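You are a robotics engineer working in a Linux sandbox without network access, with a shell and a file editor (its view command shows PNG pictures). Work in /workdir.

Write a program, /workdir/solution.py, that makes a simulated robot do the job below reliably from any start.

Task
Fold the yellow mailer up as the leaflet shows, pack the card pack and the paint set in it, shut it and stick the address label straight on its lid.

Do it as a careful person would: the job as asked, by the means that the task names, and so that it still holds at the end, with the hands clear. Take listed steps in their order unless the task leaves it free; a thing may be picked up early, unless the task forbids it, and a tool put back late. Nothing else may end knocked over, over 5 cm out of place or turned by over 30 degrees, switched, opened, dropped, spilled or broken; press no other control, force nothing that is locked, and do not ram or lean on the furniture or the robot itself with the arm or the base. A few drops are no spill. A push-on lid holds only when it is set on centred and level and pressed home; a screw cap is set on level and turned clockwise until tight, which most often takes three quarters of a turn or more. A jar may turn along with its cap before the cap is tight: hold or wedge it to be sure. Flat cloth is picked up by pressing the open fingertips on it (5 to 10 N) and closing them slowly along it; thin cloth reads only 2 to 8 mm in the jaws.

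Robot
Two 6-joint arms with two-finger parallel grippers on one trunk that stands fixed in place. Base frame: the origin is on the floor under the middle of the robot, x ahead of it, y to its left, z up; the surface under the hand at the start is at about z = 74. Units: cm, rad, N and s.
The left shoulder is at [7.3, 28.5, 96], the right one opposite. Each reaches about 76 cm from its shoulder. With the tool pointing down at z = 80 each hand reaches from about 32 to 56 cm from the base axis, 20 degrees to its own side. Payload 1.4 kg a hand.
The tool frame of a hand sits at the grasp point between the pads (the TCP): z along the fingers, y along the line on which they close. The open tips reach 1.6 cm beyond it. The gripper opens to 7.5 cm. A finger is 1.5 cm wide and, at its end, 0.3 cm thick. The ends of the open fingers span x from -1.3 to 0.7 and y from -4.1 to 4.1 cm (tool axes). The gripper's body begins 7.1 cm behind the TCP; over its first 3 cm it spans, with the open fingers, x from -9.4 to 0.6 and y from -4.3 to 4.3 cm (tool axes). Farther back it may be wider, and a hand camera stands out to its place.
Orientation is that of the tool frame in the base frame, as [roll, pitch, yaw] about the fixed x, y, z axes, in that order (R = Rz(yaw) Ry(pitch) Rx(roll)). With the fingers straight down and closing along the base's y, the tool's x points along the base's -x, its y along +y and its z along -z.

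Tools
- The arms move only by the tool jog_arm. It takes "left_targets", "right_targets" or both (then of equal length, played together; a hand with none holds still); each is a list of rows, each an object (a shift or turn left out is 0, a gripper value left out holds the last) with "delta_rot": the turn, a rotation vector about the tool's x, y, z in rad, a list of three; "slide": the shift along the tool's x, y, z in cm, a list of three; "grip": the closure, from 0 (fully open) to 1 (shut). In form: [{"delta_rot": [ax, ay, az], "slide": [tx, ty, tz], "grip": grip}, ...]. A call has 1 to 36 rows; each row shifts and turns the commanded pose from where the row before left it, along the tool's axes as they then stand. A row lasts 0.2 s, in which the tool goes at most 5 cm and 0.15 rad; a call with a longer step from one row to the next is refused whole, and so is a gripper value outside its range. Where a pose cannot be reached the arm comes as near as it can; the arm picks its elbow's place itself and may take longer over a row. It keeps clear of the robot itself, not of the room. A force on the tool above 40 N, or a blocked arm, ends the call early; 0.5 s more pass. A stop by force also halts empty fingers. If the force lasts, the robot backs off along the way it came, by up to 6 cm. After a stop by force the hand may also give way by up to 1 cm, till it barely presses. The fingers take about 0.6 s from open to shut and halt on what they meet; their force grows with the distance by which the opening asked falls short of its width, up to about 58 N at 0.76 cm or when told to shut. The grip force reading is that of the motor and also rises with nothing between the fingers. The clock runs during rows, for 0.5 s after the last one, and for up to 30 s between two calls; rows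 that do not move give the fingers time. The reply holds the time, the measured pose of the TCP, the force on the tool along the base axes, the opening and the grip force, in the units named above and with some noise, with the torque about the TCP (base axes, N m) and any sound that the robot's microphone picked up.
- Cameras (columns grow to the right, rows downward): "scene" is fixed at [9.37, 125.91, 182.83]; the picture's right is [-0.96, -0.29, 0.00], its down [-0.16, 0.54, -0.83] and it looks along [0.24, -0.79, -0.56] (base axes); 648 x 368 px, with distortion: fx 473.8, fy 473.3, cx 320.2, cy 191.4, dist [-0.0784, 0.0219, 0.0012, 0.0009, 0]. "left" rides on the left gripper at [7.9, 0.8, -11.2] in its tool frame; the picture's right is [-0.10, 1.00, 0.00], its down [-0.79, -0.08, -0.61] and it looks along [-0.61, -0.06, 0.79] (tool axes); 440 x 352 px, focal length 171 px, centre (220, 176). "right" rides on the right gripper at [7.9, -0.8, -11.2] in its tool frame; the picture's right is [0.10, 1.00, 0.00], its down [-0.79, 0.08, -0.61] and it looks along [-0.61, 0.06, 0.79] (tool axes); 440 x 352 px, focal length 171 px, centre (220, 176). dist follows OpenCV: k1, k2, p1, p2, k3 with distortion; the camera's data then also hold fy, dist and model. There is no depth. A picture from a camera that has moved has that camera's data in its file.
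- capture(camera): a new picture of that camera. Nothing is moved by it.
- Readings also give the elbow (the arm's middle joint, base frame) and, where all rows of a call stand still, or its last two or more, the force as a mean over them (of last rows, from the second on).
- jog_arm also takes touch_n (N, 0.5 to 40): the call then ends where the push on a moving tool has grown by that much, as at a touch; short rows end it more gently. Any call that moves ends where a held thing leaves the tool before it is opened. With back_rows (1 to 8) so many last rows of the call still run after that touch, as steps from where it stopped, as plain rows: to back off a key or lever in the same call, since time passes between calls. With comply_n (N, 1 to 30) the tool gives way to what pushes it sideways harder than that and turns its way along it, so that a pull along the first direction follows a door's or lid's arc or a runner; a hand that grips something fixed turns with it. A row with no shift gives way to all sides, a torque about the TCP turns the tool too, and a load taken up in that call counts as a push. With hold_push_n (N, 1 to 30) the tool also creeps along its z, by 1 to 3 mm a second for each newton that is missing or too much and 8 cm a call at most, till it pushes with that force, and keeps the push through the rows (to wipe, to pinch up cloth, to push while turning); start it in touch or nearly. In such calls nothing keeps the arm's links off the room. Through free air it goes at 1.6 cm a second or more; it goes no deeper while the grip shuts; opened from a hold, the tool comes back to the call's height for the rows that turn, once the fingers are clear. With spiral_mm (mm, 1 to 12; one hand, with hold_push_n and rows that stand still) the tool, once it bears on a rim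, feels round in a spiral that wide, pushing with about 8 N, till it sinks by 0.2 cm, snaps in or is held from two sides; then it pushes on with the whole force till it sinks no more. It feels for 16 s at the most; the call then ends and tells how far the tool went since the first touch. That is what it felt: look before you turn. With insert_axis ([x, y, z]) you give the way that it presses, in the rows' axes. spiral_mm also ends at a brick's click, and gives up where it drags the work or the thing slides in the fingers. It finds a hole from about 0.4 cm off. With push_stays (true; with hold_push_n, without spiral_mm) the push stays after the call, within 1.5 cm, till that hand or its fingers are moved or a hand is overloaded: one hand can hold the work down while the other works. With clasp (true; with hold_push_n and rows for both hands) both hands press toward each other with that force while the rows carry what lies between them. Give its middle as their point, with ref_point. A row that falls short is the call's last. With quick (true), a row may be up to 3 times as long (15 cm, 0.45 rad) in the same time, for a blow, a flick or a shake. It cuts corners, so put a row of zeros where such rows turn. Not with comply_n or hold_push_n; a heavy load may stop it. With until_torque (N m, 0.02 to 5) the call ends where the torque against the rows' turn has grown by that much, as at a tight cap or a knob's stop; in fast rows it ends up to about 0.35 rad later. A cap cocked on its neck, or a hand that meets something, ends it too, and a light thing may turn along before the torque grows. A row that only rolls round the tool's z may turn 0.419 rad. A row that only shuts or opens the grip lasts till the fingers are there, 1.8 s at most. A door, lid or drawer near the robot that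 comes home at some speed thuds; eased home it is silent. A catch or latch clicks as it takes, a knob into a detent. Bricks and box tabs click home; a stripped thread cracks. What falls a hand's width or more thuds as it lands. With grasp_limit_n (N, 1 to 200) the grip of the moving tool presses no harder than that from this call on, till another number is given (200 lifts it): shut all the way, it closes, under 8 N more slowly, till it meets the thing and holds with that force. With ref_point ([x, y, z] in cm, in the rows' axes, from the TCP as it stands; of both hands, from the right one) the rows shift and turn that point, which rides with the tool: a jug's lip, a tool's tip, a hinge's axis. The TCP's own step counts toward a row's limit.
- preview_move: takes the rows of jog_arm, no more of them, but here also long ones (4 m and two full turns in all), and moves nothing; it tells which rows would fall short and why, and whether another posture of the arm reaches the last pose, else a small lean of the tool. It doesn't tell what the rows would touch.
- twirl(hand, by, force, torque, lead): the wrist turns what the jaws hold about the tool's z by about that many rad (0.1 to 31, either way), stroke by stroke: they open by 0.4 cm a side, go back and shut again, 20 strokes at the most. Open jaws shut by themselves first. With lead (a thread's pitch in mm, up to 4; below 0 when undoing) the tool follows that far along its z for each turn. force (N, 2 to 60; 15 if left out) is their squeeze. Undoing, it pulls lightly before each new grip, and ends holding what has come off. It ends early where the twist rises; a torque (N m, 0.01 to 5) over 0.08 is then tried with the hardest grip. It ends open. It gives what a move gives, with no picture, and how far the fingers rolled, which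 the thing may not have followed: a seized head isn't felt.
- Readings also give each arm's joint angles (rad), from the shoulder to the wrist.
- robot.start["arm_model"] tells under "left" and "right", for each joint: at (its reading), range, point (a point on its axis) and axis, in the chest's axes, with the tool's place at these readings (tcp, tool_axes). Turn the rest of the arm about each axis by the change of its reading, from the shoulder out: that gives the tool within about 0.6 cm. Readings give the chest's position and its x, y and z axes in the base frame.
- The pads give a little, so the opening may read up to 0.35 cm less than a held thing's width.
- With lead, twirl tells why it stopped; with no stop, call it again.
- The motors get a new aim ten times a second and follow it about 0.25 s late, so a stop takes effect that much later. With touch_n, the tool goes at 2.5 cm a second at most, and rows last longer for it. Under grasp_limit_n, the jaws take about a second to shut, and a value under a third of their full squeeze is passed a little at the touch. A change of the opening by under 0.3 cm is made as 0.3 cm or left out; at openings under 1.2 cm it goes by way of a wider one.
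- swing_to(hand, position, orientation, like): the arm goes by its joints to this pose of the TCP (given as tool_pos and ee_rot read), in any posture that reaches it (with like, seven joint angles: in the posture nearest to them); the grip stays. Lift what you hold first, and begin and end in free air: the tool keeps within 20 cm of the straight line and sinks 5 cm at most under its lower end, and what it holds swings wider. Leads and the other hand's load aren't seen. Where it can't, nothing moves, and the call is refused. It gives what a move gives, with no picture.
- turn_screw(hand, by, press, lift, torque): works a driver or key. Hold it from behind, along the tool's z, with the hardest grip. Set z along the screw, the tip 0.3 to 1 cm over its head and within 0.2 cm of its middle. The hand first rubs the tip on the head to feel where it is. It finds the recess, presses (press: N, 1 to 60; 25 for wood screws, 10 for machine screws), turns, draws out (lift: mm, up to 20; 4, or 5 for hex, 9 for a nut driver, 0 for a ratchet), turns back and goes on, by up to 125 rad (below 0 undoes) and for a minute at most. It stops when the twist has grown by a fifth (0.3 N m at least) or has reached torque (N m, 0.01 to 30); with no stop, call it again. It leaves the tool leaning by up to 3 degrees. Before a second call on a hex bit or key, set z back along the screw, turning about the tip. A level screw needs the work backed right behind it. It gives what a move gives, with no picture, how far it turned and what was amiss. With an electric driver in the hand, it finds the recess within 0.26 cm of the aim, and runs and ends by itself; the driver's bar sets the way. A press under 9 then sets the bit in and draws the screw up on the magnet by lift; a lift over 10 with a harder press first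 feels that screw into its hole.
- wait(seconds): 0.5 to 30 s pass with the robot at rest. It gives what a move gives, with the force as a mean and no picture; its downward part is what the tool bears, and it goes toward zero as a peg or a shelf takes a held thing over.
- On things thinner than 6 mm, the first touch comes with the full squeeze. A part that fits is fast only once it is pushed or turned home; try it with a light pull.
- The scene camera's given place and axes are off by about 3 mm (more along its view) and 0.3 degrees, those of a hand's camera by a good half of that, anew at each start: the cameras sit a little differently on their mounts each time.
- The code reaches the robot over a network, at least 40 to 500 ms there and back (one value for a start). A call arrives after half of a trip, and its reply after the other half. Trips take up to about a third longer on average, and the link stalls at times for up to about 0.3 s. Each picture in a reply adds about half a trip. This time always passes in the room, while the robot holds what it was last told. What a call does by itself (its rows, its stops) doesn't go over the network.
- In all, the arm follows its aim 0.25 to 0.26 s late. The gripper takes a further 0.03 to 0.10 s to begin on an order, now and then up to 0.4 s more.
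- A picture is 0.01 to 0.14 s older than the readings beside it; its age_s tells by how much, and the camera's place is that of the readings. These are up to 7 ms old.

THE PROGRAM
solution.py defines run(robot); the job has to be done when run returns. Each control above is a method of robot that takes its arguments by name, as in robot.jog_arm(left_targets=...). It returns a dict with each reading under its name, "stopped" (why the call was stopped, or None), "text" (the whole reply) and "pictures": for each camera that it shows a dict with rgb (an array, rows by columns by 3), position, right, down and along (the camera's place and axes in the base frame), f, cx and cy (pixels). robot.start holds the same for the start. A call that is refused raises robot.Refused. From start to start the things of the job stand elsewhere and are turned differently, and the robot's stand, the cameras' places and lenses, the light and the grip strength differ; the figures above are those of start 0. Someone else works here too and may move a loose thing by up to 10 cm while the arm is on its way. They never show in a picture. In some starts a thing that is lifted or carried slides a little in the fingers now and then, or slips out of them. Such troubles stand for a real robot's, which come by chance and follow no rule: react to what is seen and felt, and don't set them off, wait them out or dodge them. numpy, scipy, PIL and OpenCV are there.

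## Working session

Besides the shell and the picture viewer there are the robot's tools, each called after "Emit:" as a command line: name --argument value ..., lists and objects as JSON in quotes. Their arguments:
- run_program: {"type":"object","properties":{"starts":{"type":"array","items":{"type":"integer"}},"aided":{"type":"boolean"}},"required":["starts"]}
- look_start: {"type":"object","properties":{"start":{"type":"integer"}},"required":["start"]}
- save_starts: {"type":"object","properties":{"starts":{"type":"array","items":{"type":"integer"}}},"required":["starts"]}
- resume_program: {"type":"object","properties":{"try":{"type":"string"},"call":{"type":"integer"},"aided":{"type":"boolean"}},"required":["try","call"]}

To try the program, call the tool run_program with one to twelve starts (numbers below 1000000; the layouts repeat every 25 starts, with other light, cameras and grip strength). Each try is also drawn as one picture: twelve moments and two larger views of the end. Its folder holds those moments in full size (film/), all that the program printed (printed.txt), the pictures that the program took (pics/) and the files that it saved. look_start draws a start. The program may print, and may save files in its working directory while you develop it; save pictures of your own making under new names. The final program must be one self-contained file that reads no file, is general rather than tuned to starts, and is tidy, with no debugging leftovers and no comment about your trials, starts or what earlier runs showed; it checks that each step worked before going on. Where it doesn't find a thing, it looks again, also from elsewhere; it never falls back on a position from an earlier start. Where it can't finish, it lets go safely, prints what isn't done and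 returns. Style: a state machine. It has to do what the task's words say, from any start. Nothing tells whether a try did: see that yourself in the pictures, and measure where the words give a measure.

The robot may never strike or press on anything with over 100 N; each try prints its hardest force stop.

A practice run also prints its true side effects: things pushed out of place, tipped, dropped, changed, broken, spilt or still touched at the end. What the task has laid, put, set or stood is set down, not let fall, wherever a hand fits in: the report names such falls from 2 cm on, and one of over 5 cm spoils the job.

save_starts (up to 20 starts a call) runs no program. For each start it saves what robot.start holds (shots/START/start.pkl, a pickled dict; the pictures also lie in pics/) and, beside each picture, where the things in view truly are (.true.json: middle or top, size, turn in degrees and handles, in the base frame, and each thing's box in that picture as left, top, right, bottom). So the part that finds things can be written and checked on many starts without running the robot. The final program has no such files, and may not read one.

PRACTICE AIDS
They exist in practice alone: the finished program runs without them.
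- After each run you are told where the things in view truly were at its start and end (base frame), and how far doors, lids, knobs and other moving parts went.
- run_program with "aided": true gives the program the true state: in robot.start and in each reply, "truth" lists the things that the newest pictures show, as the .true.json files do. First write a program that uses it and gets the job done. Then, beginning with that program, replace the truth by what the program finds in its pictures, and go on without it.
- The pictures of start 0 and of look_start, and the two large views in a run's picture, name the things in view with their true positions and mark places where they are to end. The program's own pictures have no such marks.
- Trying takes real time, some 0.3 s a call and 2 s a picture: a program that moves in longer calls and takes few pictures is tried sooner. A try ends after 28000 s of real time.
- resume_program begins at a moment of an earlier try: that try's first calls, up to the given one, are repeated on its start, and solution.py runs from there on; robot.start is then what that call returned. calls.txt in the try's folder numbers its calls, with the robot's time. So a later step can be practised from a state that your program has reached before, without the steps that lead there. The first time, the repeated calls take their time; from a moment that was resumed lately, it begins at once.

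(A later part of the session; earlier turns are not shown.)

```bash
cd /workdir; cat src/c_watch.py dev/h.py dev/hj.py dev/mk dev/lg dev/off.py dev/vl.py
```

```text
# ---------------------------------------------------------------- keeping the map

Shot = namedtuple('Shot', 'hand q picture')
GOODS = ('card pack', 'paint set')
BOARD, FEEDER, LID_TOP = vec(13, 21, 1.1), vec(12, 14.4, 7.5), 6.3
WORK_AREA = (GRID[..., 0] > 18) & (GRID[..., 0] < 68)


class Looker(Arms):
    """Calibrates the arms and keeps track of the mailer, the goods and the label."""

    def __init__(self, robot):
        super().__init__(robot)
        self.things = {}          # poses of the goods and the label while they lie about
        self.aboard = {}          # their poses in the mailer's frame once they are in it or on it
        self.carried = {}         # for a hand: what it carries, the tool's pose in that thing's frame, and where from
        self.locked = set()       # flaps that the tabs hold
        self.seen = self.mailer
        self.unsure = np.zeros(len(NAMES))
        self.views, self.board, self.table_edge = [], None, 0

    def shoot(self, hand):
        picture = self.robot.capture(camera=hand.name)['pictures'][hand.name]
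        return Shot(hand, inverse(hand.side, camera_of(picture) @ inv(hand.mount))[0], picture)

    @staticmethod
    def view(shot):
        hand = shot.hand
        load = hand.load if hand.target.push.any() else 0
        return View(shot.picture, camera_pose(hand.side, shot.q, hand.errors, hand.mount, load))

    def scene_view(self):
        picture = self.robot.capture(camera='scene')['pictures']['scene']
        return View(picture, camera_of(picture), (0.01, 1.0))

    def viewpoints(self, hand, points, height, xs, ys):
        """Free tool poses over a stretch of the table, and the share of some points that the camera sees from each."""
        draw = self.random.uniform
        poses = np.array([tip_at(aim(vec(draw(-0.1, 1), draw(-0.9, 0.4) * hand.side, -1), turn(Z, draw(-100, 100)) @ -X),
                                 (draw(*xs), draw(*sorted(ys)), TABLE + height + draw(0, 4))) for _ in range(500)])
        poses = poses[hand.room(poses) > 2]
        self.expect(len(poses), 'nowhere to look from')
        poses = poses[self.clearance(hand, poses, 0, self.mailer.frames, partner=self.other(hand).balls()) > 3.5]
        self.expect(len(poses), 'nowhere to look from')
        right, down, ahead = np.moveaxis(apply(np.linalg.inv(poses @ hand.mount), points), -1, 0)
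        framed = (np.abs(right) < 1.15 * ahead) & (np.abs(down) < 0.9 * ahead)
        return poses, np.mean(framed & ((down < 0) | (np.abs(right) > 0.7 * ahead)), 1)

    # -- calibrating on the flat mailer

    def tour(self, hand, count, height, shots):
        """Add pictures of the mailer from postures unlike those of the pictures so far."""
        corners = apply(self.mailer.frames, CORNERS).reshape(-1, 3)
        poses, shares = self.viewpoints(hand, corners, height, (30, 52), (-6 * hand.side, 20 * hand.side))
        poses, weights = poses[shares >= min(0.5, np.median(shares))], vec(1.5, 1.5, 1.5, 1, 1, 0.7)
        for _ in range(count):
            used = [shot.q * weights for shot in shots if shot.hand is hand]
            self.travel(hand, poses[cdist(inverse(hand.side, poses)[0] * weights, used).min(1).argmax()], 0)
            shots.append(self.shoot(hand))
        self.park(hand)

    def fit_arms(self, shots, passes):
        """Calibrate both arms. Gives the share of the pictures that agree with the result."""
        for rough in passes:
            sightings = [sighting(shot.hand.side, shot.q, shot.hand.mount, self.view(shot), self.mailer, rough) for shot in shots]
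            sightings = [s for s in sightings if s]
            self.expect(len(sightings) > 0.6 * len(shots), 'the mailer does not lie where it did')
            place, errors, misfits = fit_errors(sightings, self.mailer.place, {side: hand.errors for side, hand in self.hands.items()})
            self.mailer = self.seen = Mailer(place)
            for side, hand in self.hands.items():
                hand.errors = errors[side]
                hand.target = hand.target._replace(pose=true_pose(side, hand.wanted_q, hand.errors))
        self.views = [self.view(shot) for shot in shots]
        return np.sum(misfits < 3) / len(shots)

    # -- the mailer

    def spreads(self):
        """How far each flap may be from where it is expected."""
        usual = [0.1 if kind(name) in ('base', 'rim') else 1 if name in self.locked or frame[2, 2] > 0.997 else 6
                 for name, frame in zip(NAMES, self.mailer.frames)]
        change = np.array([abs(self.mailer.angles[name] - self.seen.angles[name]) for name in NAMES])
        free = [name not in self.locked and kind(name) not in ('base', 'rim') for name in NAMES]
        return np.maximum(usual, free * np.minimum(self.unsure + (change > 5) * (5 + change / 3), 35))

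    def look(self):
        """Update the mailer from both hands' cameras."""
        self.views = [self.view(self.shoot(hand)) for hand in self.hands.values()]
        poses = [*self.things.items(), *((name, self.mailer.place @ M) for name, M in self.aboard.items()),
                 *((name, hand.pose @ inv(grip)) for hand, (name, grip, _) in self.carried.items())]
        shapes = [apply(M, solid(SIZES[name] + vec(0.8, 0.8, 0.3))) for name, M in poses if name in self.aboard or name != 'label']
        for view in self.views:
            view.ignore(np.reshape(shapes, (-1, 8, 3)))
        spreads = self.spreads()
        best = track(self.views, self.mailer, spreads)
        if best.fit < 0.25:
            spots = self.mailer.place[:2, 3] + list(product((-7, 0, 7), repeat=2))
            moved = search(self.views, self.mailer, spots, yaw_of(self.mailer.place) + vec(-30, -15, 0, 15, 30))
            again = track(self.views, moved, spreads)
            best = again if again.fit > best.fit + 0.05 else best
        self.expect(best.fit > 0.1, 'the mailer does not look as it should')
        self.mailer = self.seen = best.mailer
        self.unsure = np.where(best.told | (spreads <= 6), 0, 0.8 * spreads)

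    # -- the goods and the label

    def level(self, name, point):
        """Height of what a thing would lie on at a point."""
        if np.all(np.abs(apply(inv(self.mailer.place), point)[:2]) < (9.3, 5.9)):
            return TABLE + (LID_TOP if name == 'label' else CARD)
        if name == 'label':
            return TABLE + FEEDER[2]
        return TABLE + BOARD[2] * (self.board is None or np.all(np.abs(apply(inv(self.board), point)[:2]) < BOARD[:2] / 2))

    def notice(self, name, expected=None):
        """A thing's pose in the last pictures, and whether that is certain. Half a view confirms an expected pose."""
        z = self.level(name, vec(0, 0, 0)) if expected is None else expected[2, 3]
        for _ in range(2):
            share, M = spot(self.views, name, self.mailer, z, WORK_AREA)
            if M is None or abs(self.level(name, M[:3, 3]) - z) < 0.1:
                break
            z = self.level(name, M[:3, 3])
        if share < 0.25:
            return None, False
        if abs(wrap(yaw_of(M) - (-90 if expected is None else yaw_of(expected)))) > 90:
            M = M @ pose(turn(Z, 180))
        return M, share > 0.62 or share > 0.4 and expected is not None and np.all(np.less(distance(M, expected), (1.5, 0.15)))

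    def seek(self, name, expected=None):
        """Find a thing, from other viewpoints if need be."""
        for attempt in range(7):
            M, certain = self.notice(name, expected)
            if certain:
                return M
            guess = M if M is not None and attempt % 3 < 2 else expected if attempt == 0 else None
            if guess is None:
                guess = flat_pose(self.random.uniform(28, 52), self.random.uniform(-45, 45), 0)
            x, y = guess[:2, 3]
            hand = self.hands[1 if y > 0 else -1]
            self.park(self.other(hand))
            poses, shares = self.viewpoints(hand, apply(guess, solid(vec(14, 14, 0))), 13, (min(x, 48) - 6, x + 12), (y - 12, y + 12))
            self.travel(hand, poses[np.argmax(shares + 0.3 * -poses[:, 2, 2])], 0)
            self.views = self.views[-1:] + [self.view(self.shoot(hand))]
        raise Trouble('the %s is not to be seen' % name)

    def note(self, name, M):
        """Put a thing on the map."""
        self.things[name] = M
        if name == 'label':
            self.obstacles['feeder'] = block(M @ pose(None, (0, 2.6, -FEEDER[2])), FEEDER)
        else:
            self.obstacles[name] = block(M, SIZES[name])

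    def survey(self):
        """Map the table's free stretch, the feeder, the goods and the board that they lie on."""
        views, self.board = self.views, None
        for name in SIZES:
            self.views = views
            self.note(name, self.seek(name, self.things.get(name)))
        first, second = (self.things[name][:3, 3] for name in GOODS)
        x, y, _ = second - first
        self.board = flat_pose(*(first + second)[:2] / 2, np.degrees(np.arctan2(-x, y)))
        self.table_edge, far = free_table(views)
        self.obstacles.update(board=block(self.board, BOARD), leaflet=block(flat_pose(far + 11, 0, 0), (22, 200, 30)))
        self.obstacles.pop('unseen', None)


# ======================= dev harness
import builtins, os, pickle, sys, types
np.set_printoptions(precision=2, suppress=True, linewidth=170)
OFFLINE='/runs/' not in os.getcwd()
START=0 if OFFLINE else int(os.getcwd().split('start')[-1]); VAR=START//25
def print(*a,**k):
    if OFFLINE: return builtins.print(*a,**k)
    with open('out.txt','a') as f: builtins.print(*a,file=f,**k)
TN={'front wall':'front','back wall':'back','lid':'lid','tuck flap':'tuck'}
for _s,_w in((1,'right'),(-1,'left')):
    for _a,_b in(('front ear','front ear'),('back ear','back ear'),('lid wing','wing'),('outer wall','outer'),('wall top','rim'),('inner wall','inner')): TN[_w+' '+_a]=(_b,_s)
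def short(n): return n[:2] if isinstance(n,str) else 'LR'[n[1]>0]+''.join(w[0] for w in n[0].split())
def show_angles(A): return ' '.join('%s=%.0f'%(short(n),v) for n,v in A.items() if abs(v)>1.4)
class Spy:
    "counts calls, keeps the newest truth, logs"
    def __init__(s,robot,n=0):
        s.robot=robot; s.n=n; s.start=robot.start; s.Refused=robot.Refused; s.truth={}; s.job=None; s.fresh={}; s.time=0; s.note(robot.start)
    def note(s,r):
        s.last=r; s.time=r.get('time',s.time); s.fresh={t['name']:t for t in r.get('truth',[])}; s.truth.update(s.fresh); s.stamp={**s.__dict__.get('stamp',{}),**dict.fromkeys(s.fresh,s.n)}
    def __getattr__(s,name):
        f=getattr(s.robot,name)
        def g(**k):
            r=f(**k); s.n+=1; s.note(r)
            for l in r['text'].split('\n'):
                if any(w in l for w in ('lick','sound','thud','heard')): print('  SOUND #%d'%s.n,l[:100])
            return r
        return g
    def angles(s,fresh=False): return {TN[n[14:]]:t['now'] for n,t in (s.fresh if fresh else s.truth).items() if 'now' in t and n[14:] in TN}
    def mailer(s):
        t=s.truth['yellow mailer']; m=Mailer(flat_pose(*t['centre'][:2],t['yaw']),s.angles())
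        P=[(TN[n[14:]],u['centre']) for n,u in s.fresh.items() if 'now' in u]
        if len(P)>3 and t['tilt']<2:
            c=lambda n:np.r_[(PANELS[n][3].min(0)+PANELS[n][3].max(0))/2,.15]
            L=np.array([apply(inv(m.place)@m.frames[NAMES.index(n)],c(n)) for n,_ in P])[:,:2]; W=np.array([p for _,p in P])[:,:2]
            L=L-L.mean(0); W=W-W.mean(0); yaw=np.degrees(np.arctan2((L[:,0]*W[:,1]-L[:,1]*W[:,0]).sum(),(L*W).sum()))
            m=m.but({'place':flat_pose(*t['centre'][:2],t['yaw']+np.clip(wrap(yaw-t['yaw']),-.5,.5))})
        return m
_play=Arms.play
VERBOSE=True; OBS=True
def _logged(self,paths,**o):
    stop=_play(self,paths,**o); sp=self.robot; r=sp.last
    if VERBOSE or stop:
        B=self.mailer.place; out='#%d %.0fs'%(sp.n,sp.time)
        for h in paths:
            M=h.pose; W=paths[h][-1].pose
            out+=' %s %s miss %s %.1f° F %s o%.2f'%(h.name[0],apply(inv(B)@M,(0,0,TIP)).round(1),(B[:3,:3].T@(apply(M,(0,0,TIP))-apply(W,(0,0,TIP)))).round(2),np.degrees(distance(M,W)[1]),(B[:3,:3].T@r[h.name+'_wrist_force']).round(),h.opening)
            d=distance(h.commanded,h.read)
            if d[0]>3: out+=' lag%.1f/%.2f'%d
        extra=[l for l in r['text'].split('\n') if not l.startswith(('left','right','chest','time','truth','stopped')) or 'short' in l]
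        A=sp.angles(True); old=getattr(self,'_shown',{}); ch={n:v for n,v in A.items() if abs(v-old.get(n,0))>1.5}; self._shown={**old,**ch}
        out+=' '+' '.join('%s=%.0f'%(short(n),v) for n,v in ch.items())
        t=sp.fresh.get('yellow mailer')
        if t:
            D=inv(B)@getattr(self,'G',np.eye(4))@flat_pose(*t['centre'][:2],t['yaw'],t['centre'][2]-.15)
            if np.linalg.norm(D[:3,3])>.35 or abs(yaw_of(D))>1.5 or t['tilt']>1: out+=' |box %.1f %.1f %.1f %.0f° t%.0f'%(*D[:3,3],yaw_of(D),t['tilt'])
        print(' '.join(out.split()).replace(' miss ',' m').replace('. ',' ').replace('.]',']').replace('[ ','['),(stop or '')[:75])
    return stop
Arms.play=_logged
def _register():
    m=types.ModuleType('sol'); sys.modules['sol']=m
    for k,v in list(globals().items()):
        if isinstance(v,type) and v.__module__ in(__name__,'sol'): v.__module__='sol'; setattr(m,k,v)
def checkpoint(job,tag=''):
    if OFFLINE: return
    _register(); sp=job.robot; keep=job.views; job.robot=None; job.views=job.views[-2:]
    pickle.dump((job,sp.truth,tag),open('ck_%d.pkl'%sp.n,'wb')); job.robot=sp; job.views=keep
    print('== CK %d %s t=%.0f'%(sp.n,tag,sp.time),show_angles(sp.angles()))
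def restore(robot,run,n):
    _register(); job,tr,tag=pickle.load(open('/workdir/runs/%s/ck_%d.pkl'%(run,n),'rb')); job.robot=Spy(robot,n); job.robot.truth={**tr,**job.robot.truth}; return job,tag
def next_variant():
    "successive runs take successive entries of dev/queue"
    q=open('/workdir/dev/queue').read().split(); open('/workdir/dev/queue','w').write(' '.join(q[1:])); print('VARIANT',q[0]); return q[0]

_jaws=Arms.jaws
def _lj(self,hand,o,**k):
    _jaws(self,hand,o,**k); sp=self.robot; r=sp.last
    if OFFLINE: return
    A=sp.angles(True); old=getattr(self,'_shown',{}); ch={n:v for n,v in A.items() if abs(v-old.get(n,0))>1.5}; self._shown={**old,**ch}
    s_=-hand.side; o_,m_,i_=(A.get((n,s_),np.nan) for n in('outer','rim','inner')); tab=' tab %.2f %.2f '%(9.32+6.12*cosd(o_)+.67*cosd(o_+m_)+6.19*cosd(o_+m_+i_),.15+6.12*sind(o_)+.67*sind(o_+m_)+6.19*sind(o_+m_+i_)-.15*abs(cosd(o_+m_+i_)))
    print(tab+'#%d jaws %.2f>%.2f grip %.0f Fz %.0f'%(sp.n,o,hand.opening,r[hand.name+'_finger_force'],r[hand.name+'_wrist_force'][2]),' '.join('%s=%.0f'%(short(n),v) for n,v in ch.items()),(r['stopped'] or '')[:70])
Arms.jaws=_lj

import time
TRUE_NAME={'card pack':'card pack','paint set':'paint set','label':'address label'}
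def true_thing(T,n): t=T[TRUE_NAME[n]]; return flat_pose(*t['centre'][:2],t['yaw'],t['centre'][2]-SIZES[n][2]/2)
def pl(M): return '%.1f %.1f %.0f'%(M[0,3],M[1,3],yaw_of(M))
def dpl(A,B): D=inv(A)@B; return '%.2f %.2f %.1f°'%(D[0,3],D[1,3],yaw_of(D))
ORACLE=False; RESUME={}; STOP_AT=None
_look=Looker.look; _track=track; _fit=Looker.fit_arms; _notice=Looker.notice; _survey=Looker.survey
def _tr(views,mailer,spreads):
    cams=[v.camera for v in views]; r=_track(views,mailer,spreads); TRACKS.append((cams,mailer.place,dict(mailer.angles),spreads,r)); return r
TRACKS=[]
def _lk(self):
    sp=self.robot; TRACKS.clear(); n0=sp.n; t0=time.process_time()
    try: _look(self)
    finally:
        if TRACKS:
            fresh=[n for n,k in sp.stamp.items() if k>n0]; sp.fresh={n:sp.truth[n] for n in fresh}
            T=sp.mailer(); T=T.but({'place':self.G@T.place}); m=self.mailer; cams,P0,A0,spreads,r=TRACKS[0]; known=[TN[n[14:]] for n in fresh if n[14:] in TN]
            pickle.dump(dict(pics=[v.picture for v in self.views],cams=cams,dark=[v.dark>0 for v in self.views],clear=[v.clear>0 for v in self.views],prior=(P0,A0),spreads=spreads,true=(T.place,T.angles),known=known,tilt=sp.truth['yellow mailer']['tilt'],got=(m.place,m.angles)),open('look_%04d.pkl'%sp.n,'wb'))
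            bad=' '.join('%s %.0f>%.0f(%.0f)'%(short(n),A0[n],m.angles[n],T.angles[n]) for n in known if abs(m.angles[n]-T.angles[n])>4)
            print(' LOOK #%d %.0fs cpu%.1f fit %s off %s | %s | ERR %s'%(sp.n,sp.time,time.process_time()-t0,' '.join('%.2f'%t[-1].fit for t in TRACKS),dpl(T.place,m.place),show_angles({n:T.angles[n] for n in NAMES if n in known}),bad),'TILT %d'%sp.truth['yellow mailer']['tilt'] if sp.truth['yellow mailer']['tilt']>1 else '')
    if ORACLE: self.mailer=self.seen=m.but({'place':T.place,**{n:T.angles[n] for n in known}})
def _ft(self,shots,passes):
    sp=self.robot; t0=time.process_time()
    pickle.dump(dict(shots=[(s.hand.side,s.q,s.hand.mount,s.picture) for s in shots],errors={s:h.errors for s,h in self.hands.items()},place=self.mailer.place,true=sp.mailer().place,truth=sp.truth),open('cal_%04d.pkl'%sp.n,'wb'))
    r=_fit(self,shots,passes); T=sp.mailer().place; self.G=self.mailer.place@inv(T)
    print(' FIT #%d %.0fs cpu%.0f share %.2f true %s gauge %s'%(sp.n,sp.time,time.process_time()-t0,r,pl(T),dpl(T,self.mailer.place))); return r
def _nt(self,name,expected=None):
    M,ok=_notice(self,name,expected); sp=self.robot
    if TRUE_NAME[name] in sp.truth:
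        T=self.G@true_thing(sp.truth,name)
        pickle.dump(dict(pics=[v.picture for v in self.views[-3:]],cams=[v.camera for v in self.views[-3:]],name=name,true=T,mailer=(self.mailer.place,self.mailer.angles),expected=expected),open('thing_%04d_%s.pkl'%(sp.n,name[0]),'wb'))
        print(' NOTICE #%d'%sp.n,name,ok,'true',pl(T),'z%.1f'%T[2,3],'off',None if M is None else dpl(T,M)+' dz%.1f'%(M[2,3]-T[2,3]),'in box frame',dpl(self.G@sp.mailer().place,T))
    return M,ok
def _sv(self): _survey(self); print(' SURVEY edge',self.table_edge,'far',inv(self.obstacles['leaflet'][0])[0,3]-11,'board',pl(self.board))
if not OFFLINE: Looker.look=_lk; Looker.fit_arms=_ft; Looker.notice=_nt; Looker.survey=_sv; track=_tr
class Stop(Exception): pass
def _wrap(name,st):
    (action,*args),nxt,back=st
    def act(job,*a):
        if name==STOP_AT: raise Stop
        if name not in getattr(job,'passed',()) or name.startswith('make'): checkpoint(job,name)
        action(job,*a); flush_efforts(); job.passed=getattr(job,'passed',set())|{name}
    return (act,*args),nxt,back
STATES={n:_wrap(n,s) for n,s in STATES.items()}
_effort=Rehearsal.effort; EFFORTS=[]
def _ef(self,phase):
    IMAGINING.append(1); P=self.mailer.place
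    try: e=_effort(self,phase)
    finally: IMAGINING.pop()
    EFFORTS.append('%.0f %.0f %.0f: %s'%(P[0,3],P[1,3],yaw_of(P),'%.1f'%e if e<999 else 'x%d'%(len(phase)-e//1000))); return e
Rehearsal.effort=_ef
_pm=Job.place_mailer; _slide=Folder.slide_path
def flush_efforts():
    if EFFORTS and not QUIET: print(' EFFORTS',' | '.join(EFFORTS))
    EFFORTS.clear()
def _sp(self,goal):
    flush_efforts(); r=_slide(self,goal)
    if not QUIET: print(' SLIDE',pl(self.mailer.place),'>',pl(goal),len(r))
    return r
Folder.slide_path=_sp
def prepare(job): pass
def run(robot):
    if START in RESUME and robot.start.get('time',1)>0: job,state=restore(robot,*RESUME[START])
    else: job,state=Job(Spy(robot)),next(iter(STATES)); job.G=np.eye(4)
    prepare(job)
    try: undone=work(job,state)
    except Stop: undone='stopped'
    except Exception:
        import traceback; undone='CRASH'; print(traceback.format_exc())
    print('END',undone,'t=%.0f'%job.robot.time); builtins.print('END',undone)

_choose=Folder.choose
QUIET=False; IMAGINING=[]
_imagine=Folder.imagine
def _im(self,*a):
    IMAGINING.append(1)
    try: return _imagine(self,*a)
    finally: IMAGINING.pop()
Folder.imagine=_im
def eases(self,w,touching,partner):
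    P=np.array([k[0] for k in w.keys]); o=self.other(w.hand); p=o.balls(None if o.busy else o.parking) if partner is None else partner
    return np.minimum(w.hand.room(P),self.clearance(w.hand,P,np.array([k[1] for k in w.keys]),np.array([k[2].frames for k in w.keys]),touching,p)),p
def _ch(self,ways,touching,what,partner=None):
    if QUIET or IMAGINING: return _choose(self,ways,touching,what,partner)
    try: w=_choose(self,ways,touching,what,partner)
    except Trouble:
        w=max(ways,key=lambda w:eases(self,w,touching,partner)[0].min()); e,p=eases(self,w,touching,partner); j=int(np.argmin(e)); print('  best',e.round(1),w.hand.name,desc(w.settings),why(self,w.hand,*w.keys[j],touching,p)); raise
    e,p=eases(self,w,touching,partner); j=int(np.argmin(e))
    print(' >',what,w.hand.name,desc(w.settings),'cost %.1f'%w.cost,'k%d'%j,why(self,w.hand,*w.keys[j],touching,p)); return w
def why(self,hand,M,o,m,touching,partner):
    q,mg=inverse(hand.side,M); q=q-hand.errors[:6]; r=np.minimum(q-LIMITS[:,0],LIMITS[:,1]-q); out=[(20*(r.min()-.06),'j%d'%(r.argmin()+1)),(2*mg-1.2,'reach')]
    C=arm_balls(hand.side,M,o); F=FINGERS
    for n,ob in self.obstacles.items():
        g=outside(ob,C)-RADII
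        if n in touching: g[:F]=99
        out.append((g.min(),'%s/%s'%(n,ball(g.argmin()))))
    g=panel_gaps(m.frames,C)-RADII; g[np.array([n in touching for n in NAMES])|('table' in touching)&(m.frames[:,2,2]>.995),:F]=99; a,b=np.unravel_index(g.argmin(),g.shape); out.append((g.min(),'%s/%s'%(short(NAMES[a]),ball(b))))
    if partner is not None: out.append(((cdist(C,partner.reshape(-1,3))-RADII[:,None]-np.resize(RADII,partner.size//3)).min()-1,'other'))
    return ' '.join('%s:%.1f'%(n,v) for v,n in sorted(out)[:2])
def ball(i):
    F=2*len(FINGER)
    return 'finger%d'%(i%len(FINGER)) if i<F else 'body' if i<F+10 else 'cam' if i<F+14 else 'link%d'%(i-F-14)
def desc(s):
    if isinstance(s,np.ndarray) and s.shape==(4,4) and abs(s[2,2])>.5: return 'xy %.1f %.1f yaw %.0f tilt %.0f'%(s[0,3],s[1,3],yaw_of(s),np.degrees(np.arccos(abs(s[2,2]))))
    if isinstance(s,np.ndarray) and s.shape==(4,4): return 'at %.1f %.1f slant %.0f f%d'%(s[0,3],s[1,3],np.degrees(np.arctan2(-s[0,2],-s[1,2])),np.sign(np.cross(Z,s[:3,2])@s[:3,0]))
    if isinstance(s,np.ndarray) and s.shape==(3,3): return 'yaw %.0f tilt %.0f'%(yaw_of(s),np.degrees(np.arccos(abs(s[2,2]))))
    if isinstance(s,float): return '%.3g'%s
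    if isinstance(s,dict): return ' '.join('%s=%.0f'%(short(n),v) for n,v in s.items() if n!='place')
    if isinstance(s,(tuple,list)): return '('+', '.join(desc(x) for x in s)+')'
    return str(s)
Folder.choose=_ch
_route=Arms.route
def _rt(self,hand,goal,opening):
    try: return _route(self,hand,goal,opening)
    except Trouble:
        o=max(opening,hand.target.opening); p=self.other(hand).balls(); qs=[inverse(hand.side,M)[0] for M in (hand.target.pose,goal)]
        print('  NOWAY',hand.name,qs[0],qs[1],hand.target.pose[:3,3],goal[:3,3],'cargo',len(hand.cargo),'|',' | '.join(why(self,hand,chain(hand.side,qs[0]*(1-t)+qs[1]*t)[0],o,self.mailer,[],p) for t in (0,.1,.3,.5,.7,.9,1)),show_angles(self.mailer.angles)); globals()['DBG']=deepcopy({**vars(self),'robot':None,'views':[]}),hand.side,goal,opening; raise
Arms.route=_rt
#!/bin/bash
# mk [extra files]: aided build; mk final: the plain program
cd /workdir
if [ "$1" = final ]; then cat src/[a-g]_*.py > solution.py; else cat src/[a-g]_*.py dev/h.py dev/hj.py "$@" > solution.py; fi
python3 -c "import ast;ast.parse(open('solution.py').read())"
#!/bin/bash
# lg run [from-pattern]
sed -n "/${2:-.}/,\$p" /workdir/runs/$1/out.txt | grep -v '^#.* o[0-9.]* $' | grep -v '^== CK.*XX' | cut -c1-150
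import sys,os,pickle,json
os.environ['OPENBLAS_NUM_THREADS']='1'
def load(*files):
    import glob,linecache
    text=''.join(open(f).read() for f in sorted(glob.glob('/workdir/src/[a-g]_*.py'))+['/workdir/'+f for f in files]); linecache.cache['sol']=(len(text),None,text.splitlines(True),'sol')
    g={'__name__':'solmod'}; exec(compile(text,'sol','exec'),g); return g
class Refused(Exception): pass
class Fake:
    Refused=Refused
    def __init__(s,g,st=1):
        s.g=g; s.start={k:v for k,v in pickle.load(open(f'/workdir/shots/{st}/start.pkl','rb')).items()}; s.r=dict(s.start); s.r['stopped']=None; s.r['text']=''; s.r.pop('truth',None); [d.update({h+k:[0,0,0] for h in('left','right') for k in('_wrist_force','_ft_torque')}) for d in(s.r,s.start)]
    def jog_arm(s,**k):
        g=s.g; Ro=g['Rotation']; r=s.r=dict(s.r); n=0
        for h in('left','right'):
            M=g['pose'](Ro.from_euler('xyz',r[h+'_ee_rot']).as_matrix(),r[h+'_tool_pos'])
            for row in k.get(h+'_targets',[]):
                M=M@g['twist'](row.get('delta_rot',[0]*3)+row.get('slide',[0]*3)); s.m=getattr(s,"thing",None) or .3; r[h+'_opening']=max(s.m,7.5*(1-row['grip'])); n=max(n,len(k[h+'_targets']))
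            r[h+'_ee_rot']=Ro.from_matrix(M[:3,:3]).as_euler('xyz'); r[h+'_tool_pos']=M[:3,3]
        r['time']+=.2*n+.8; return r
    def wait(s,seconds): s.r['time']+=seconds; return s.r
def truth(s):
    T={}
    for c in ['scene','left','right']:
        for t in json.load(open(f'/workdir/shots/{s}/pics/000_{c}.true.json'))['things']: T[t['name']]=t
    return T
import glob,time
from off import *
g=load('src/a_geo.py','src/b_arm.py','src/c_see.py','src/c_spot.py','src/d_fold.py','src/e_pack.py','src/f_label.py','dev/h.py'); globals().update({k:v for k,v in g.items() if not k.startswith('__')})
def shots(run): return [dict(pickle.load(open(f,'rb')),n=int(f[-7:-4])) for f in sorted(glob.glob('/workdir/runs/%s/shot_*.pkl'%run))]
def true_mailer(d):
    sp=Spy.__new__(Spy); sp.truth=d['truth']; sp.fresh={n:d['truth'][n] for n in d['fresh']}; return sp.mailer()
def draw(view,mailer,s=2,col=(255,0,0),im=None):
    if im is None: im=cv2.resize(view.picture['rgb'],None,fx=s,fy=s,interpolation=cv2.INTER_CUBIC)
    e=edges_in(view,[mailer],slice(None))
    for p in e.pixels[0][e.length[0]>0]:
        if abs(p).max()<2000: cv2.circle(im,tuple(((p+.5)*s*8-4).round().astype(int).tolist()),6,col,-1,cv2.LINE_AA,3)
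    return im
def sheet(ims,c,out='/workdir/v/a.png'):
    h,w=max(i.shape[0] for i in ims),max(i.shape[1] for i in ims); ims=[np.pad(i,((0,h-i.shape[0]),(0,w-i.shape[1]),(0,0))) for i in ims]; ims+=[0*ims[0]]*(-len(ims)%c)
    cv2.imwrite(out,np.vstack([np.hstack(ims[i:i+c]) for i in range(0,len(ims),c)])[:,:,::-1])
def mount_of(start,side): h=Hand(side,start); return inv(h.read)@camera_of(start['pictures'][h.name])
def hand_view(d,start,errors):
    side=1 if d['cam']=='left' else -1; m=mount_of(start,side); q=inverse(side,camera_of(d['pic'])@inv(m))[0]; e=errors[side]
    return View(d['pic'],true_pose(side,q,e)@twist(e[6:12])@m),side,q
```

```bash
cd /workdir; cat src/d_fold.py
```

```text
# ---------------------------------------------------------------- working flaps

# A way to do something: the hand, its (pose, opening, mailer) at key moments, its settings, its cost.
Way = namedtuple('Way', 'hand keys settings cost')
WIDTH = {name: ((outline - crease[:2]) @ away[:2]).max() for name, (_, crease, away, outline) in PANELS.items()}
INSET, ROOT, GAPE, FLIPPED = 1.0, 1.5, 4.6, 21
ALONG = {'front': (-4.5, 4.5, -7, 7), 'back ear': (0, 1, -1), 'inner': (0, 2, -2)}    # where to take hold of a flap
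SIDE_PARTS = ('outer', 'rim', 'inner', 'front ear', 'back ear')
HEEL = vec(0.6, 0, -7.2)
LENGTH = {name: np.ptp(outline @ away[1::-1]) for name, (_, _, away, outline) in PANELS.items()}
YIELD = 0.0135    # N m that bend one centimetre of a crease for good


def span(begin, end, step):
    return np.linspace(begin, end, int(abs(end - begin) / step) + 2)


def unfold(mailer, story):
    """The states that a list of changes (flap angles, or 'place') leads through."""
    for change in story:
        mailer = mailer.but(change)
        yield mailer


def between(a, b, t):
    return Mailer(blend(a.place, b.place, t), {name: a.angles[name] * (1 - t) + b.angles[name] * t for name in NAMES})


def milestones(mailer, story):
    """The states of a story from its start on, with one more between every two."""
    states = [mailer, *unfold(mailer, story)]
    return states + [between(a, b, 0.5) for a, b in zip(states, states[1:])]


def outward(flap):
    """The direction off a flap's outer face, but level where that would lead down."""
    return unit(np.maximum(-flap[:3, 2], (-1, -1, 0)))


def grasp(name, stance, depth):
    """Tool pose in a flap's frame with so much of the flap between the fingers."""
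    along, slant, facing = stance
    R = turn(X, -90) @ turn(Y, slant) @ aim(-Z, facing * X)
    return tip_at(R, (along, max(WIDTH[name] - depth, ROOT) + 0.6 * abs(sind(slant)), 0))


class Folder(Looker):
    """The ways of getting hold of a flap and bending it."""

    rests = None

    def choose(self, ways, touching, what, partner=None):
        """The way with the most room for its cost; room beyond 2 cm counts for little.

        The other arm is taken to be parked, unless it is busy or its way is given as `partner`."""
        def score(room, cost):
            return np.minimum(np.minimum(room, 1.6 + 0.2 * room), 2.8) - cost

        best, best_score = None, -np.inf
        for hand in dict.fromkeys(way.hand for way in ways):
            mine = [way for way in ways if way.hand is hand]
            other = self.other(hand)
            balls = other.balls(None if other.busy else other.parking) if partner is None else partner
            poses = np.array([[key[0] for key in way.keys] for way in mine])
            costs, rooms = np.array([way.cost for way in mine]), hand.room(poses).min(1)
            order = np.argsort(-score(rooms, costs), kind='stable')
            for i in range(0, len(order), 12):
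                some = [k for k in order[i:i + 12] if rooms[k] > 0 and score(rooms[k], costs[k]) > best_score]
                if not some:
                    continue
                keys = [key for k in some for key in mine[k].keys]
                gaps = self.clearance(hand, poses[some].reshape(-1, 4, 4), np.array([key[1] for key in keys]),
                                      np.array([key[2].frames for key in keys]), touching, balls)
                for k, room in zip(some, np.minimum(rooms[some], gaps.reshape(len(some), -1).min(1))):
                    if room > 0 and score(room, costs[k]) > best_score:
                        best, best_score = mine[k], score(room, costs[k])
        if best is None:
            raise NoRoom('no room to ' + what)
        return best._replace(cost=2.8 - best_score)

    def arrive(self, way):
        """Bring a hand to the first pose of a way and look at the mailer from there."""
        other = self.other(way.hand)
        if not other.busy:
            self.park(other)
        self.travel(way.hand, *way.keys[0][:2])
        before = self.mailer.place
        self.look()
        shift, angle = distance(before, self.mailer.place)
        self.expect(shift < 2 and angle < 0.12, 'the mailer has moved')

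    # -- raising a flap from the table

    def astride(self, name, stance, inset, lean, opening):
        """Jaws astride a crease, one fingertip on the card `inset` inside it, leaning inward about that tip."""
        along, slant, facing = stance
        frame = self.mailer.flap(name, 0)
        R = frame[:3, :3] @ turn(X, lean) @ turn(Y, slant) @ aim(-Z, facing * X)
        return tip_at(R, apply(frame, (along, -inset, CARD / 2 + 0.4 * abs(sind(slant)))), facing * opening / 2)

    def pinning(self, name, stance, inset, lean, opening, force=16):
        return pressing(self.astride(name, stance, inset, lean, opening), opening, -force * Z, stance[2] * opening / 2)

    def plan_flip(self, name):
        ways = []
        for lean in (48, 42, 36, 30):
            raised = self.mailer.but({name: lean})
            for stance in product(ALONG[kind(name)], (0, 12, -12, 25, -25), (1, -1)):
                at = partial(self.astride, name, stance, INSET, opening=OPEN)
                keys = [(shifted(at(0), 5 * Z), OPEN, self.mailer), (at(0), OPEN, self.mailer), (at(lean), OPEN, raised)]
                ways += [Way(hand, keys, (stance, lean), abs(stance[1]) / 40 + (48 - lean) / 12) for hand in self.hands.values()]
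        return self.choose(ways, ['table', name], 'flip a flap')

    def flip(self, name, way):
        """Pin the card with one finger, catch the flap's edge with the other and tip the hand over."""
        hand, (stance, lean) = way.hand, way.settings
        rest = self.mailer.angles[name]
        inset = INSET if rest > 8 else min(INSET, (OPEN - WIDTH[name]) / 2 + 0.1)
        at = partial(self.pinning, name, stance, inset)
        reach = WIDTH[name] * cosd(rest) + inset
        asked = reach - 2.4
        self.move(hand, Target(shifted(at(-3, OPEN).pose, 0.7 * Z), OPEN))
        self.settle(hand)
        self.move(hand, at(-3, OPEN, force=0), at(-3, OPEN), speed=0.7)
        self.play({hand: [at(-3, reach)._replace(opening=asked)]}, grasp_limit_n=13)
        self.clench(hand)
        caught = hand.opening
        self.play({hand: [at(a, max(caught - a / 35, asked))._replace(opening=asked) for a in span(0, lean, 3.5)]})
        hand.target = hand.target._replace(opening=hand.opening)
        self.move(hand, at(lean - 12, OPEN, force=4), Target(shifted(at(5, OPEN).pose, 5 * Z)), spin=0.14)
        self.mailer = self.mailer.but({name: max(rest + 8, FLIPPED)})

    def clench(self, hand):
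        """Wait until closing jaws stand still."""
        for _ in range(4):
            before = hand.opening
            self.wait(0.5)
            if abs(hand.opening - before) < 0.06:
                return

    # -- pinching a flap that stands off the table

    def around(self, name, stance, depth, angle):
        """Half-open jaws, set for a flap at `angle`, round its edge as it stands.

        Gives the pose clear of the edge, the pose with the outer finger on it, and how deep it is in the jaws."""
        flap = self.mailer.flap(name, angle)
        edge = apply(self.mailer.flap(name), (0, WIDTH[name], -CARD / 2))
        depth = min(depth, (edge[2] - TABLE - 0.35 - 0.6 * abs(sind(stance[1]))) / max(flap[2, 1], 0.1))
        M = shifted(flap @ grasp(name, stance, depth), edge - apply(flap, (0, WIDTH[name], -GAPE / 2)))
        gap = GAPE / 2 - min((angle - self.mailer.angles[name]) / 30, 1.1)
        return shifted(M, gap * outward(flap)), M, depth

    def plan_pinch(self, name, hands, alongs, stories, depth=2.4, slants=(0, 12, -12, 25, -25)):
        """A stance in which to pinch a flap, and then to lead it through one of the stories."""
        ways = []
        for bend in (0,) if name in self.locked else (0, 18, 35, 47, 57):
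            angle = self.mailer.angles[name] + bend
            plots = [milestones(self.mailer.but({name: angle}), story) for story in stories]
            for stance in product(alongs, slants, (1, -1)):
                M, _, deep = self.around(name, stance, depth, angle)
                hold = grasp(name, stance, deep)
                for rank, states in enumerate(plots):
                    keys = [(back_off(M, deep + 3.5), GAPE, self.mailer), (M, GAPE, self.mailer)]
                    keys += [(state.flap(name) @ hold, CARD, state) for state in states]
                    cost = abs(stance[1]) / 60 + (bend / 50) ** 2 + 0.4 * rank
                    ways += [Way(hand, keys, (stance, depth, angle, stories[rank]), cost) for hand in hands]
        return self.choose(ways, ['table', name], 'pinch a flap')

    def pinch(self, name, way):
        hand, (stance, depth, angle, _) = way.hand, way.settings
        self.arrive(way)
        clear, M, depth = self.around(name, stance, depth, angle)
        self.move(hand, back_off(clear, depth + 2), clear)
        self.settle(hand, 0.2)
        flap, bend = self.mailer.flap(name, angle), max(angle - self.mailer.angles[name], 0)
        near = depth * np.tan(np.radians(bend)) + 0.6
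        closed = shifted(M, (near - GAPE) / 2 * flap[:3, 2])
        self.move(hand, M, Target(closed, near), speed=0.6)
        self.move(hand, Target(shifted(closed, bend / 80 * outward(flap)), 0), grasp_limit_n=12)
        self.rests = dict(self.mailer.angles)
        self.mailer = self.mailer.but({name: angle})
        self.grip(hand, name, grasp(name, stance, depth))

    # -- leading a pinched flap

    def grip(self, hand, name, hold):
        M = self.mailer.flap(name) @ hold
        self.move(hand, Target(M, 0), speed=0.7, grasp_limit_n=45)
        self.clench(hand)
        self.expect(0.12 < hand.opening < 0.8, 'the flap is not between the fingers')
        hand.busy = name, hold

    def bending(self, mailer, name, point, press):
        """Force and moment at a point of a flap that keep its creases bent.

        With `press`, the flap also has to hold the mailer down with that force."""
        screws, moments = [], []
        while name != 'base':
            angle, frame = mailer.angles[name], mailer.flap(name)
            give = 7 + 0.42 * abs(angle)
            self.rests[name] = np.clip(self.rests[name], angle - give, angle + give)
            if name[0] != 'rim':
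                screws.append(np.r_[np.cross(frame[:3, 0], point - frame[:3, 3]) / 100, frame[:3, 0]])
                moments.append(YIELD * LENGTH[name] * (angle - self.rests[name]) / give)
            name = PANELS[name][0]
        down = vec(0, 0, -press, 0, 0, 0)
        scale = vec(0.3, 0.3, 0, 0.04, 0.04, 0.04) if press else np.repeat((1, 0.04), 3)
        return down + scale * np.linalg.lstsq(np.array(screws) * scale, moments - np.array(screws) @ down, rcond=0.05)[0]

    def lead(self, hand, story, press=0):
        """Take the pinched flap through a story."""
        name, hold = hand.busy
        targets = []
        for state in unfold(self.mailer, story):
            shift, angle = distance(self.mailer.flap(name) @ hold, state.flap(name) @ hold)
            for t in span(0, 1, 1 / (max(angle / 0.07, shift / 1.2) + 0.1))[1:]:
                now = between(self.mailer, state, t)
                M = now.flap(name) @ hold
                targets.append(Target(M, 0, self.bending(now, name, M[:3, 3], press)))
            self.mailer = state
        self.move(hand, *targets)

    def relax(self, hand, names, press=0):
        """Ease the creases back to where they will rest."""
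        self.lead(hand, [{name: self.rests[name] for name in names}], press)

    def let_go(self, hand):
        M, hand.busy = hand.target.pose, None
        self.move(hand, Target(M, 0), Target(M, 3), Target(M, 3))
        self.withdraw(hand, M)

    # -- dragging the mailer

    def crowding(self, places, margin):
        """How badly the mailer would lack a margin from what stands round it, at each of some places."""
        allowance = {'table': 99, 'trunk': 6, 'leaflet': margin - 0.7, 'feeder': -0.2 * margin}
        room = np.min([outside(obstacle, GRID + (TABLE + 0.5) * Z) + allowance.get(name, 0)
                       for name, obstacle in self.obstacles.items()], 0)
        frames, marks = inv(self.mailer.place) @ self.mailer.frames, np.flatnonzero(ON_CREASE < 0)[::4]
        outline = np.r_[apply(frames[OWNER[marks]], MARK[marks, None])[:, 0], np.unique(apply(frames, CORNERS).reshape(-1, 3), axis=0)]
        cells = np.moveaxis(apply(places, outline)[..., :2] - GRID[0, 0, :2], -1, 0)
        lack = np.maximum(margin - map_coordinates(room, cells, order=1, mode='nearest', prefilter=False), 0) ** 2
        sides = [lack[..., outline[:, 0] * side > 0].max(-1) for side in (1, -1)]
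        return sum(sides) + 3 * np.maximum(self.table_edge + 5.5 - places[..., 0, 3], 0) ** 2

    def work_places(self):
        """Places for the mailer that differ from one another, the most promising first."""
        options = np.array(list(product(np.arange(34, 47), np.arange(-14, 15), np.arange(-120, -59, 5))), float)
        places = flat_pose(*options.T)
        costs = np.sum(((options - (39.5, 0, -90)) / (1.5, 5, 9)) ** 2, 1) + 0.4 * self.crowding(places, 3.5) + 9 * self.crowding(places, 0.5)
        for _ in range(16):
            best = costs.argmin()
            yield places[best]
            costs[np.all(np.abs(options - options[best]) < (1.5, 2.5, 7), 1)] = np.inf

    def slide_path(self, goal):
        """Places through which the mailer can slide to a goal."""
        origin, steps = vec(*goal[:2, 3], yaw_of(goal)) - (14, 24, 180), vec(2, 2, 10)
        cells = np.moveaxis(np.indices((17, 25, 37)), 0, -1)
        places = flat_pose(*np.moveaxis(origin + steps * cells, -1, 0))
        tolls = np.array([self.crowding(layer, 1.5) for layer in places])
        moves = np.linalg.norm(np.moveaxis(np.indices((3, 3, 3)) - 1, 0, -1), axis=-1)
        to_go = np.where(np.all(cells == (7, 12, 18), -1), 0, 1e6)
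        for _ in range(45):
            to_go = np.minimum(to_go, grey_erosion(to_go, structure=-moves, mode='nearest') + tolls)
        here = vec(*self.mailer.place[:2, 3], origin[2] + (yaw_of(self.mailer.place) - origin[2]) % 360)
        cell, path = np.clip(np.round((here - origin) / steps), 0, cells[-1, -1, -1]).astype(int), []
        while to_go[tuple(cell)] > 0:
            costs = np.pad(to_go, 1, constant_values=1e7)[tuple(slice(i, i + 3) for i in cell)] + moves + 1e7 * (moves == 0)
            cell = cell + np.unravel_index(costs.argmin(), moves.shape) - 1
            path.append(places[tuple(cell)])
        return path[::-2][::-1] or [goal]

    def plan_drag(self, name, path):
        """A pinch on a flap that takes the mailer along as much of a path as it can."""
        counts = sorted({int(np.ceil(len(path) * share)) for share in (1, 0.7, 0.45, 0.2)}, reverse=True)
        stories = [[{'place': M} for M in path[:n] + path[n - 1:n] * (len(path) - n)] for n in counts]
        way = self.plan_pinch(name, self.hands.values(), ALONG[kind(name)][:2], stories)
        return way._replace(cost=way.cost + 2 * np.mean([step['place'] is not M for step, M in zip(way.settings[-1], path)]))

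    def imagine(self, mailer, plan, *arguments):
        """The way that a planning method would give with the mailer in another state, or None."""
        real, self.mailer = self.mailer, mailer
        try:
            return plan(*arguments)
        except NoRoom:
            return None
        finally:
            self.mailer = real

    # -- holding the mailer down

    def plan_hold(self, hand, beside=None):
        """Jaws on a finished side wall, or else shut fingers on the base, out of the way that the other hand will go."""
        side, partner, states = -hand.side, None, [self.mailer]
        if beside:
            poses, openings, mailers = zip(*beside.keys)
            partner, states = arm_balls(side, np.array(poses), np.array(openings)), states + list(mailers[::-2])
        if ('outer', side) in self.locked:
            touching, opening, force = list(product(SIDE_PARTS, [side])), 3, 5
            holds = [(self.over_wall(side, 0.9, y, 3.7, slant), abs(slant - 48) / 40) for y in (1, -1) for slant in (48, 34, 20)]
        else:
            touching, opening, force = ['table'], 0.5, 20
            holds = [(tip_at(aim(vec(ahead, inward * side, -1), turn(Z, roll) @ -X), apply(self.mailer.place, (x * side, y, 0.4))),
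                      np.hypot(ahead, inward - 0.6) + 0.1 * x)
                     for x, y, ahead, inward, roll in product((3, 5.5), (-1, 2.2), (0, 0.3, 0.6), (0.3, 0.6, 0.9), range(-90, 91, 30))]
        ways = [Way(hand, [(shifted(M, 6 * Z), opening, self.mailer)] + [(M, opening, state) for state in states],
                    (inv(self.mailer.place) @ M, force), cost) for M, cost in holds]
        return self.choose(ways, touching, 'hold the mailer down', partner=partner)

    def steadied(self, hand, plan, *arguments):
        """A way for a hand from a planning method, with the other hand holding the mailer clear of it."""
        holder = self.other(hand)
        if holder.busy:
            with suppress(NoRoom):
                way = plan(*arguments)
                if way.cost < 2.4:
                    return way
            self.lift_off(holder)
        beside = plan(*arguments)
        try:
            way = self.plan_hold(holder, beside)
        except NoRoom:
            way = self.plan_hold(holder)
        self.arrive(way)
        M = self.mailer.place @ way.settings[0]
        self.move(holder, shifted(M, 5 * Z), shifted(M, 0.7 * Z), M, speed=1.5)
        self.hold(holder, M, way.settings[1])
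        return plan(*arguments)

    def hold(self, hand, M, force):
        self.move(hand, pressing(M, 0, -force * Z), loose=True, grasp_limit_n=200)
        hand.busy = True

    def lift_off(self, hand):
        if hand.busy:
            M, hand.busy = hand.target.pose, None
            gape = 3 if hand.opening > 0.5 else 0
            self.move(hand, Target(M, 0), Target(M, gape), Target(M, gape), shifted(M, 7 * Z))

    # -- sweeping a flap round with shut fingers

    def behind(self, mailer, name, R, spot):
        """Shut fingers that just touch the outer face of a flap, their tips near a spot of it."""
        flap, index = mailer.flap(name), NAMES.index(name)
        away = outward(flap)
        upright = abs(flap[2, 0]) < 0.5
        radius = spot[1] - 0.06 * max(90 - mailer.angles[name], 0) * upright
        M, shifts = tip_at(R, apply(flap, (spot[0], radius, 0))), np.arange(0, 8, 0.05)
        balls = apply(M, HAND_BALLS[:FINGERS, :3]) + shifts[:, None, None] * away
        gaps = panel_gaps(mailer.frames[index], balls, index)[:, 0] - RADII[:FINGERS]
        return shifted(M, shifts[gaps.min(1) < 0].max(initial=0) * away)

    def swept(self, name, angle):
        """The mailer with a flap pushed to an angle; a wall gives a little when its ear is pushed."""
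        parent = PANELS[name][0]
        give = np.clip((angle - 90) / 60, 0, 1) * {'base': 0, 'lid': 12 + self.mailer.angles['lid']}.get(parent, 8)
        return self.mailer.but({name: angle, parent: self.mailer.angles[parent] - give})

    def plan_sweep(self, name, hand, angle, spot):
        states = [self.swept(name, a) for a in np.linspace(self.mailer.angles[name] - 14, angle, 5)]
        ways = []
        for ahead, inward, roll in product((0, 0.2, 0.4, 0.6), (0, 0.2, 0.4, 0.6), range(-90, 91, 30)):
            R = aim(vec(ahead, -inward * hand.side, -1), turn(Z, roll) @ -X)
            keys = [(self.behind(state, name, R, spot), 0, state) for state in states]
            ways.append(Way(hand, [(shifted(keys[0][0], 5 * Z), 0, self.mailer)] + keys, (R, spot, angle),
                            np.hypot(ahead, inward - 0.2) + 0.6 * abs(R[1, 0])))
        return self.choose(ways, [name, 'table'], 'sweep a flap round')

    def sweep(self, name, way):
        hand, (R, spot, angle) = way.hand, way.settings
        self.arrive(way)
        begin = self.mailer.angles[name]
        rest = max(0.58 * angle, begin)

        def at(a, rest):
            state = self.swept(name, a)
            force = YIELD * LENGTH[name] * np.clip((a - rest) / (7 + 0.42 * a), 0, 1) / spot[1] * 100
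            return pressing(self.behind(state, name, R, spot), 0, force * state.flap(name)[:3, 2])

        start = at(begin - 14, begin)
        self.move(hand, shifted(start.pose, 4 * Z), start, *(at(a, begin) for a in span(begin, angle, 12)))
        self.wait(1)
        self.move(hand, *(at(a, rest) for a in span(angle, rest - 12, 18)[1:]), shifted(at(rest - 12, rest).pose, 6 * Z))
        self.mailer = self.mailer.but({name: rest})

    # -- rolling a side wall over

    def cup(self, side, outer, bent, lean, slack, slant, y):
        """Jaws round a side wall: one fingertip on the inner wall, the other `slack` cm outside the outer wall."""
        rim = np.clip((bent - 135) * 1.3, 0, 90)
        mailer = self.mailer.but({('outer', side): outer, ('rim', side): rim, ('inner', side): bent - rim})
        R = mailer.flap(('outer', side), 0)[:3, :3] @ turn(X, -lean) @ turn(Y, slant * side) @ aim(-Z, side * X)
        touch = apply(mailer.flap(('inner', side)), (-y * side, 3.5, -CARD / 2))
        corner, across = mailer.flap(('rim', side))[:3, 3], side * R[:, 1]
        normal = -mailer.flap(('outer', side))[:3, 2]
        opening = max(across @ (touch - corner), normal @ (corner - touch) / -(normal @ across)) + CARD / 2 + slack
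        opening = np.clip(opening, 0.6, OPEN)
        return tip_at(R, touch, side * opening / 2), opening, mailer

    def cup_path(self, side, stance, step):
        (slant, lean), outer = stance, self.mailer.angles['outer', side]
        bent = self.mailer.angles['rim', side] + self.mailer.angles['inner', side]
        stages = np.array([(outer, bent - 22, lean, 1.5, slant, 0.5), (outer + 10, 88, lean, 0.6, slant, 0.5),
                           (74, 96, lean, 0, slant, 0.5), (89, 100, min(lean, 42), 0, slant, 0.5),
                           (89, 130, 24, 0, max(slant, 40), 1), (89, 150, 8, 0, max(slant, 44), 1.5)])
        keys = [self.cup(side, *(a * (1 - t) + b * t)) for a, b in zip(stages, stages[1:]) for t in np.arange(0, 1, step)]
        return [(back_off(keys[0][0], 5), keys[0][1], self.mailer)] + keys + [self.cup(side, *stages[-1])]

    def over_wall(self, side, opening, y=3.4, z=1.8, slant=48):
        """Jaws deep over a rolled wall, the outer finger on it; at the usual depth the hand's heel is on the rim."""
        R = self.mailer.flap(('outer', side), 0)[:3, :3] @ turn(Y, slant * side) @ aim(-Z, side * X)
        return tip_at(R, apply(self.mailer.place, (side * (9.45 - opening / 2), y, z)))

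    def plan_roll(self, hand, side):
        ways = []
        for stance in product((20, 28, 35, 42), (50, 42, 35)):
            keys = self.cup_path(side, stance, 1)
            keys.append((self.over_wall(side, 2.5, z=3.5), 2.5, keys[-1][2]))
            ways.append(Way(hand, keys, stance, abs(stance[0] - 35) / 50 + (50 - stance[1]) / 15))
        return self.choose(ways, ['table', *product(SIDE_PARTS, [side])], 'roll a side wall')

    def follow(self, hand, keys):
        """Take the fingertips along a path against the card's spring, pushing harder where they lag."""
        self.move(hand, *(Target(*key[:2]) for key in keys[:2]), grasp_limit_n=200)
        self.settle(hand, 0.2)
        force = np.zeros(3)
        for i in range(2, len(keys), 2):
            self.move(hand, *(pressing(M, opening, force) for M, opening, _ in keys[i:i + 2]), loose=True)
            force = np.clip(force + 2 * (apply(hand.target.pose, TIP * Z) - hand.tip()), (-3, -3, -7), (3, 3, 2))

    def roll(self, side, way):
        """Stand the outer wall up, fold the inner wall down over the ears and squeeze it till the rim gives."""
        hand = way.hand
        self.arrive(way)
        self.follow(hand, self.cup_path(side, way.settings, 0.25))
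        hand.busy = True
        for _ in range(8):
            self.move(hand, *[pressing(self.over_wall(side, 1, 1.5, 3.6), 0, -5 * Z)] * 4, loose=True)
            if hand.opening < 1.05:
                return
        raise Trouble('the side wall does not close')

    def seat(self, hand, side):
        """Bend the rim with the heel of the hand, squeeze the tabs over their slots and press them in."""
        M = shifted(self.over_wall(side, 1), 0.3 * side * self.mailer.place[:3, 0])

        def heel(opening, force):
            return Target(M, opening, np.r_[-force * Z, np.cross(M[:3, :3] @ HEEL / 100, -force * Z)])

        def press(most):
            for _ in range(8):
                if -hand.target.push[2] < most - 2:
                    self.play({hand: [heel(hand.target.opening, min(8 - hand.target.push[2], most))]})

        clicks = self.clicks
        self.move(hand, Target(hand.pose, hand.opening), Target(hand.pose, 1.7), loose=True)
        self.move(hand, Target(shifted(M, 1.4 * Z), 3.4), heel(3.4, 2), speed=0.6, loose=True)
        for most in (24, 26, 30, 30):
            self.jaws(hand, 3.4)
            press(most)
            self.wait(0.5)
            self.move(hand, heel(3.4, 1), loose=True)
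            for opening in (1.02, 0, 1.6):
                self.jaws(hand, opening)
                press(most)
                self.wait(0.5)
            self.move(hand, heel(1.6, 0), loose=True)
            if self.clicks > clicks:
                return
        raise Trouble('the tabs do not click')
```

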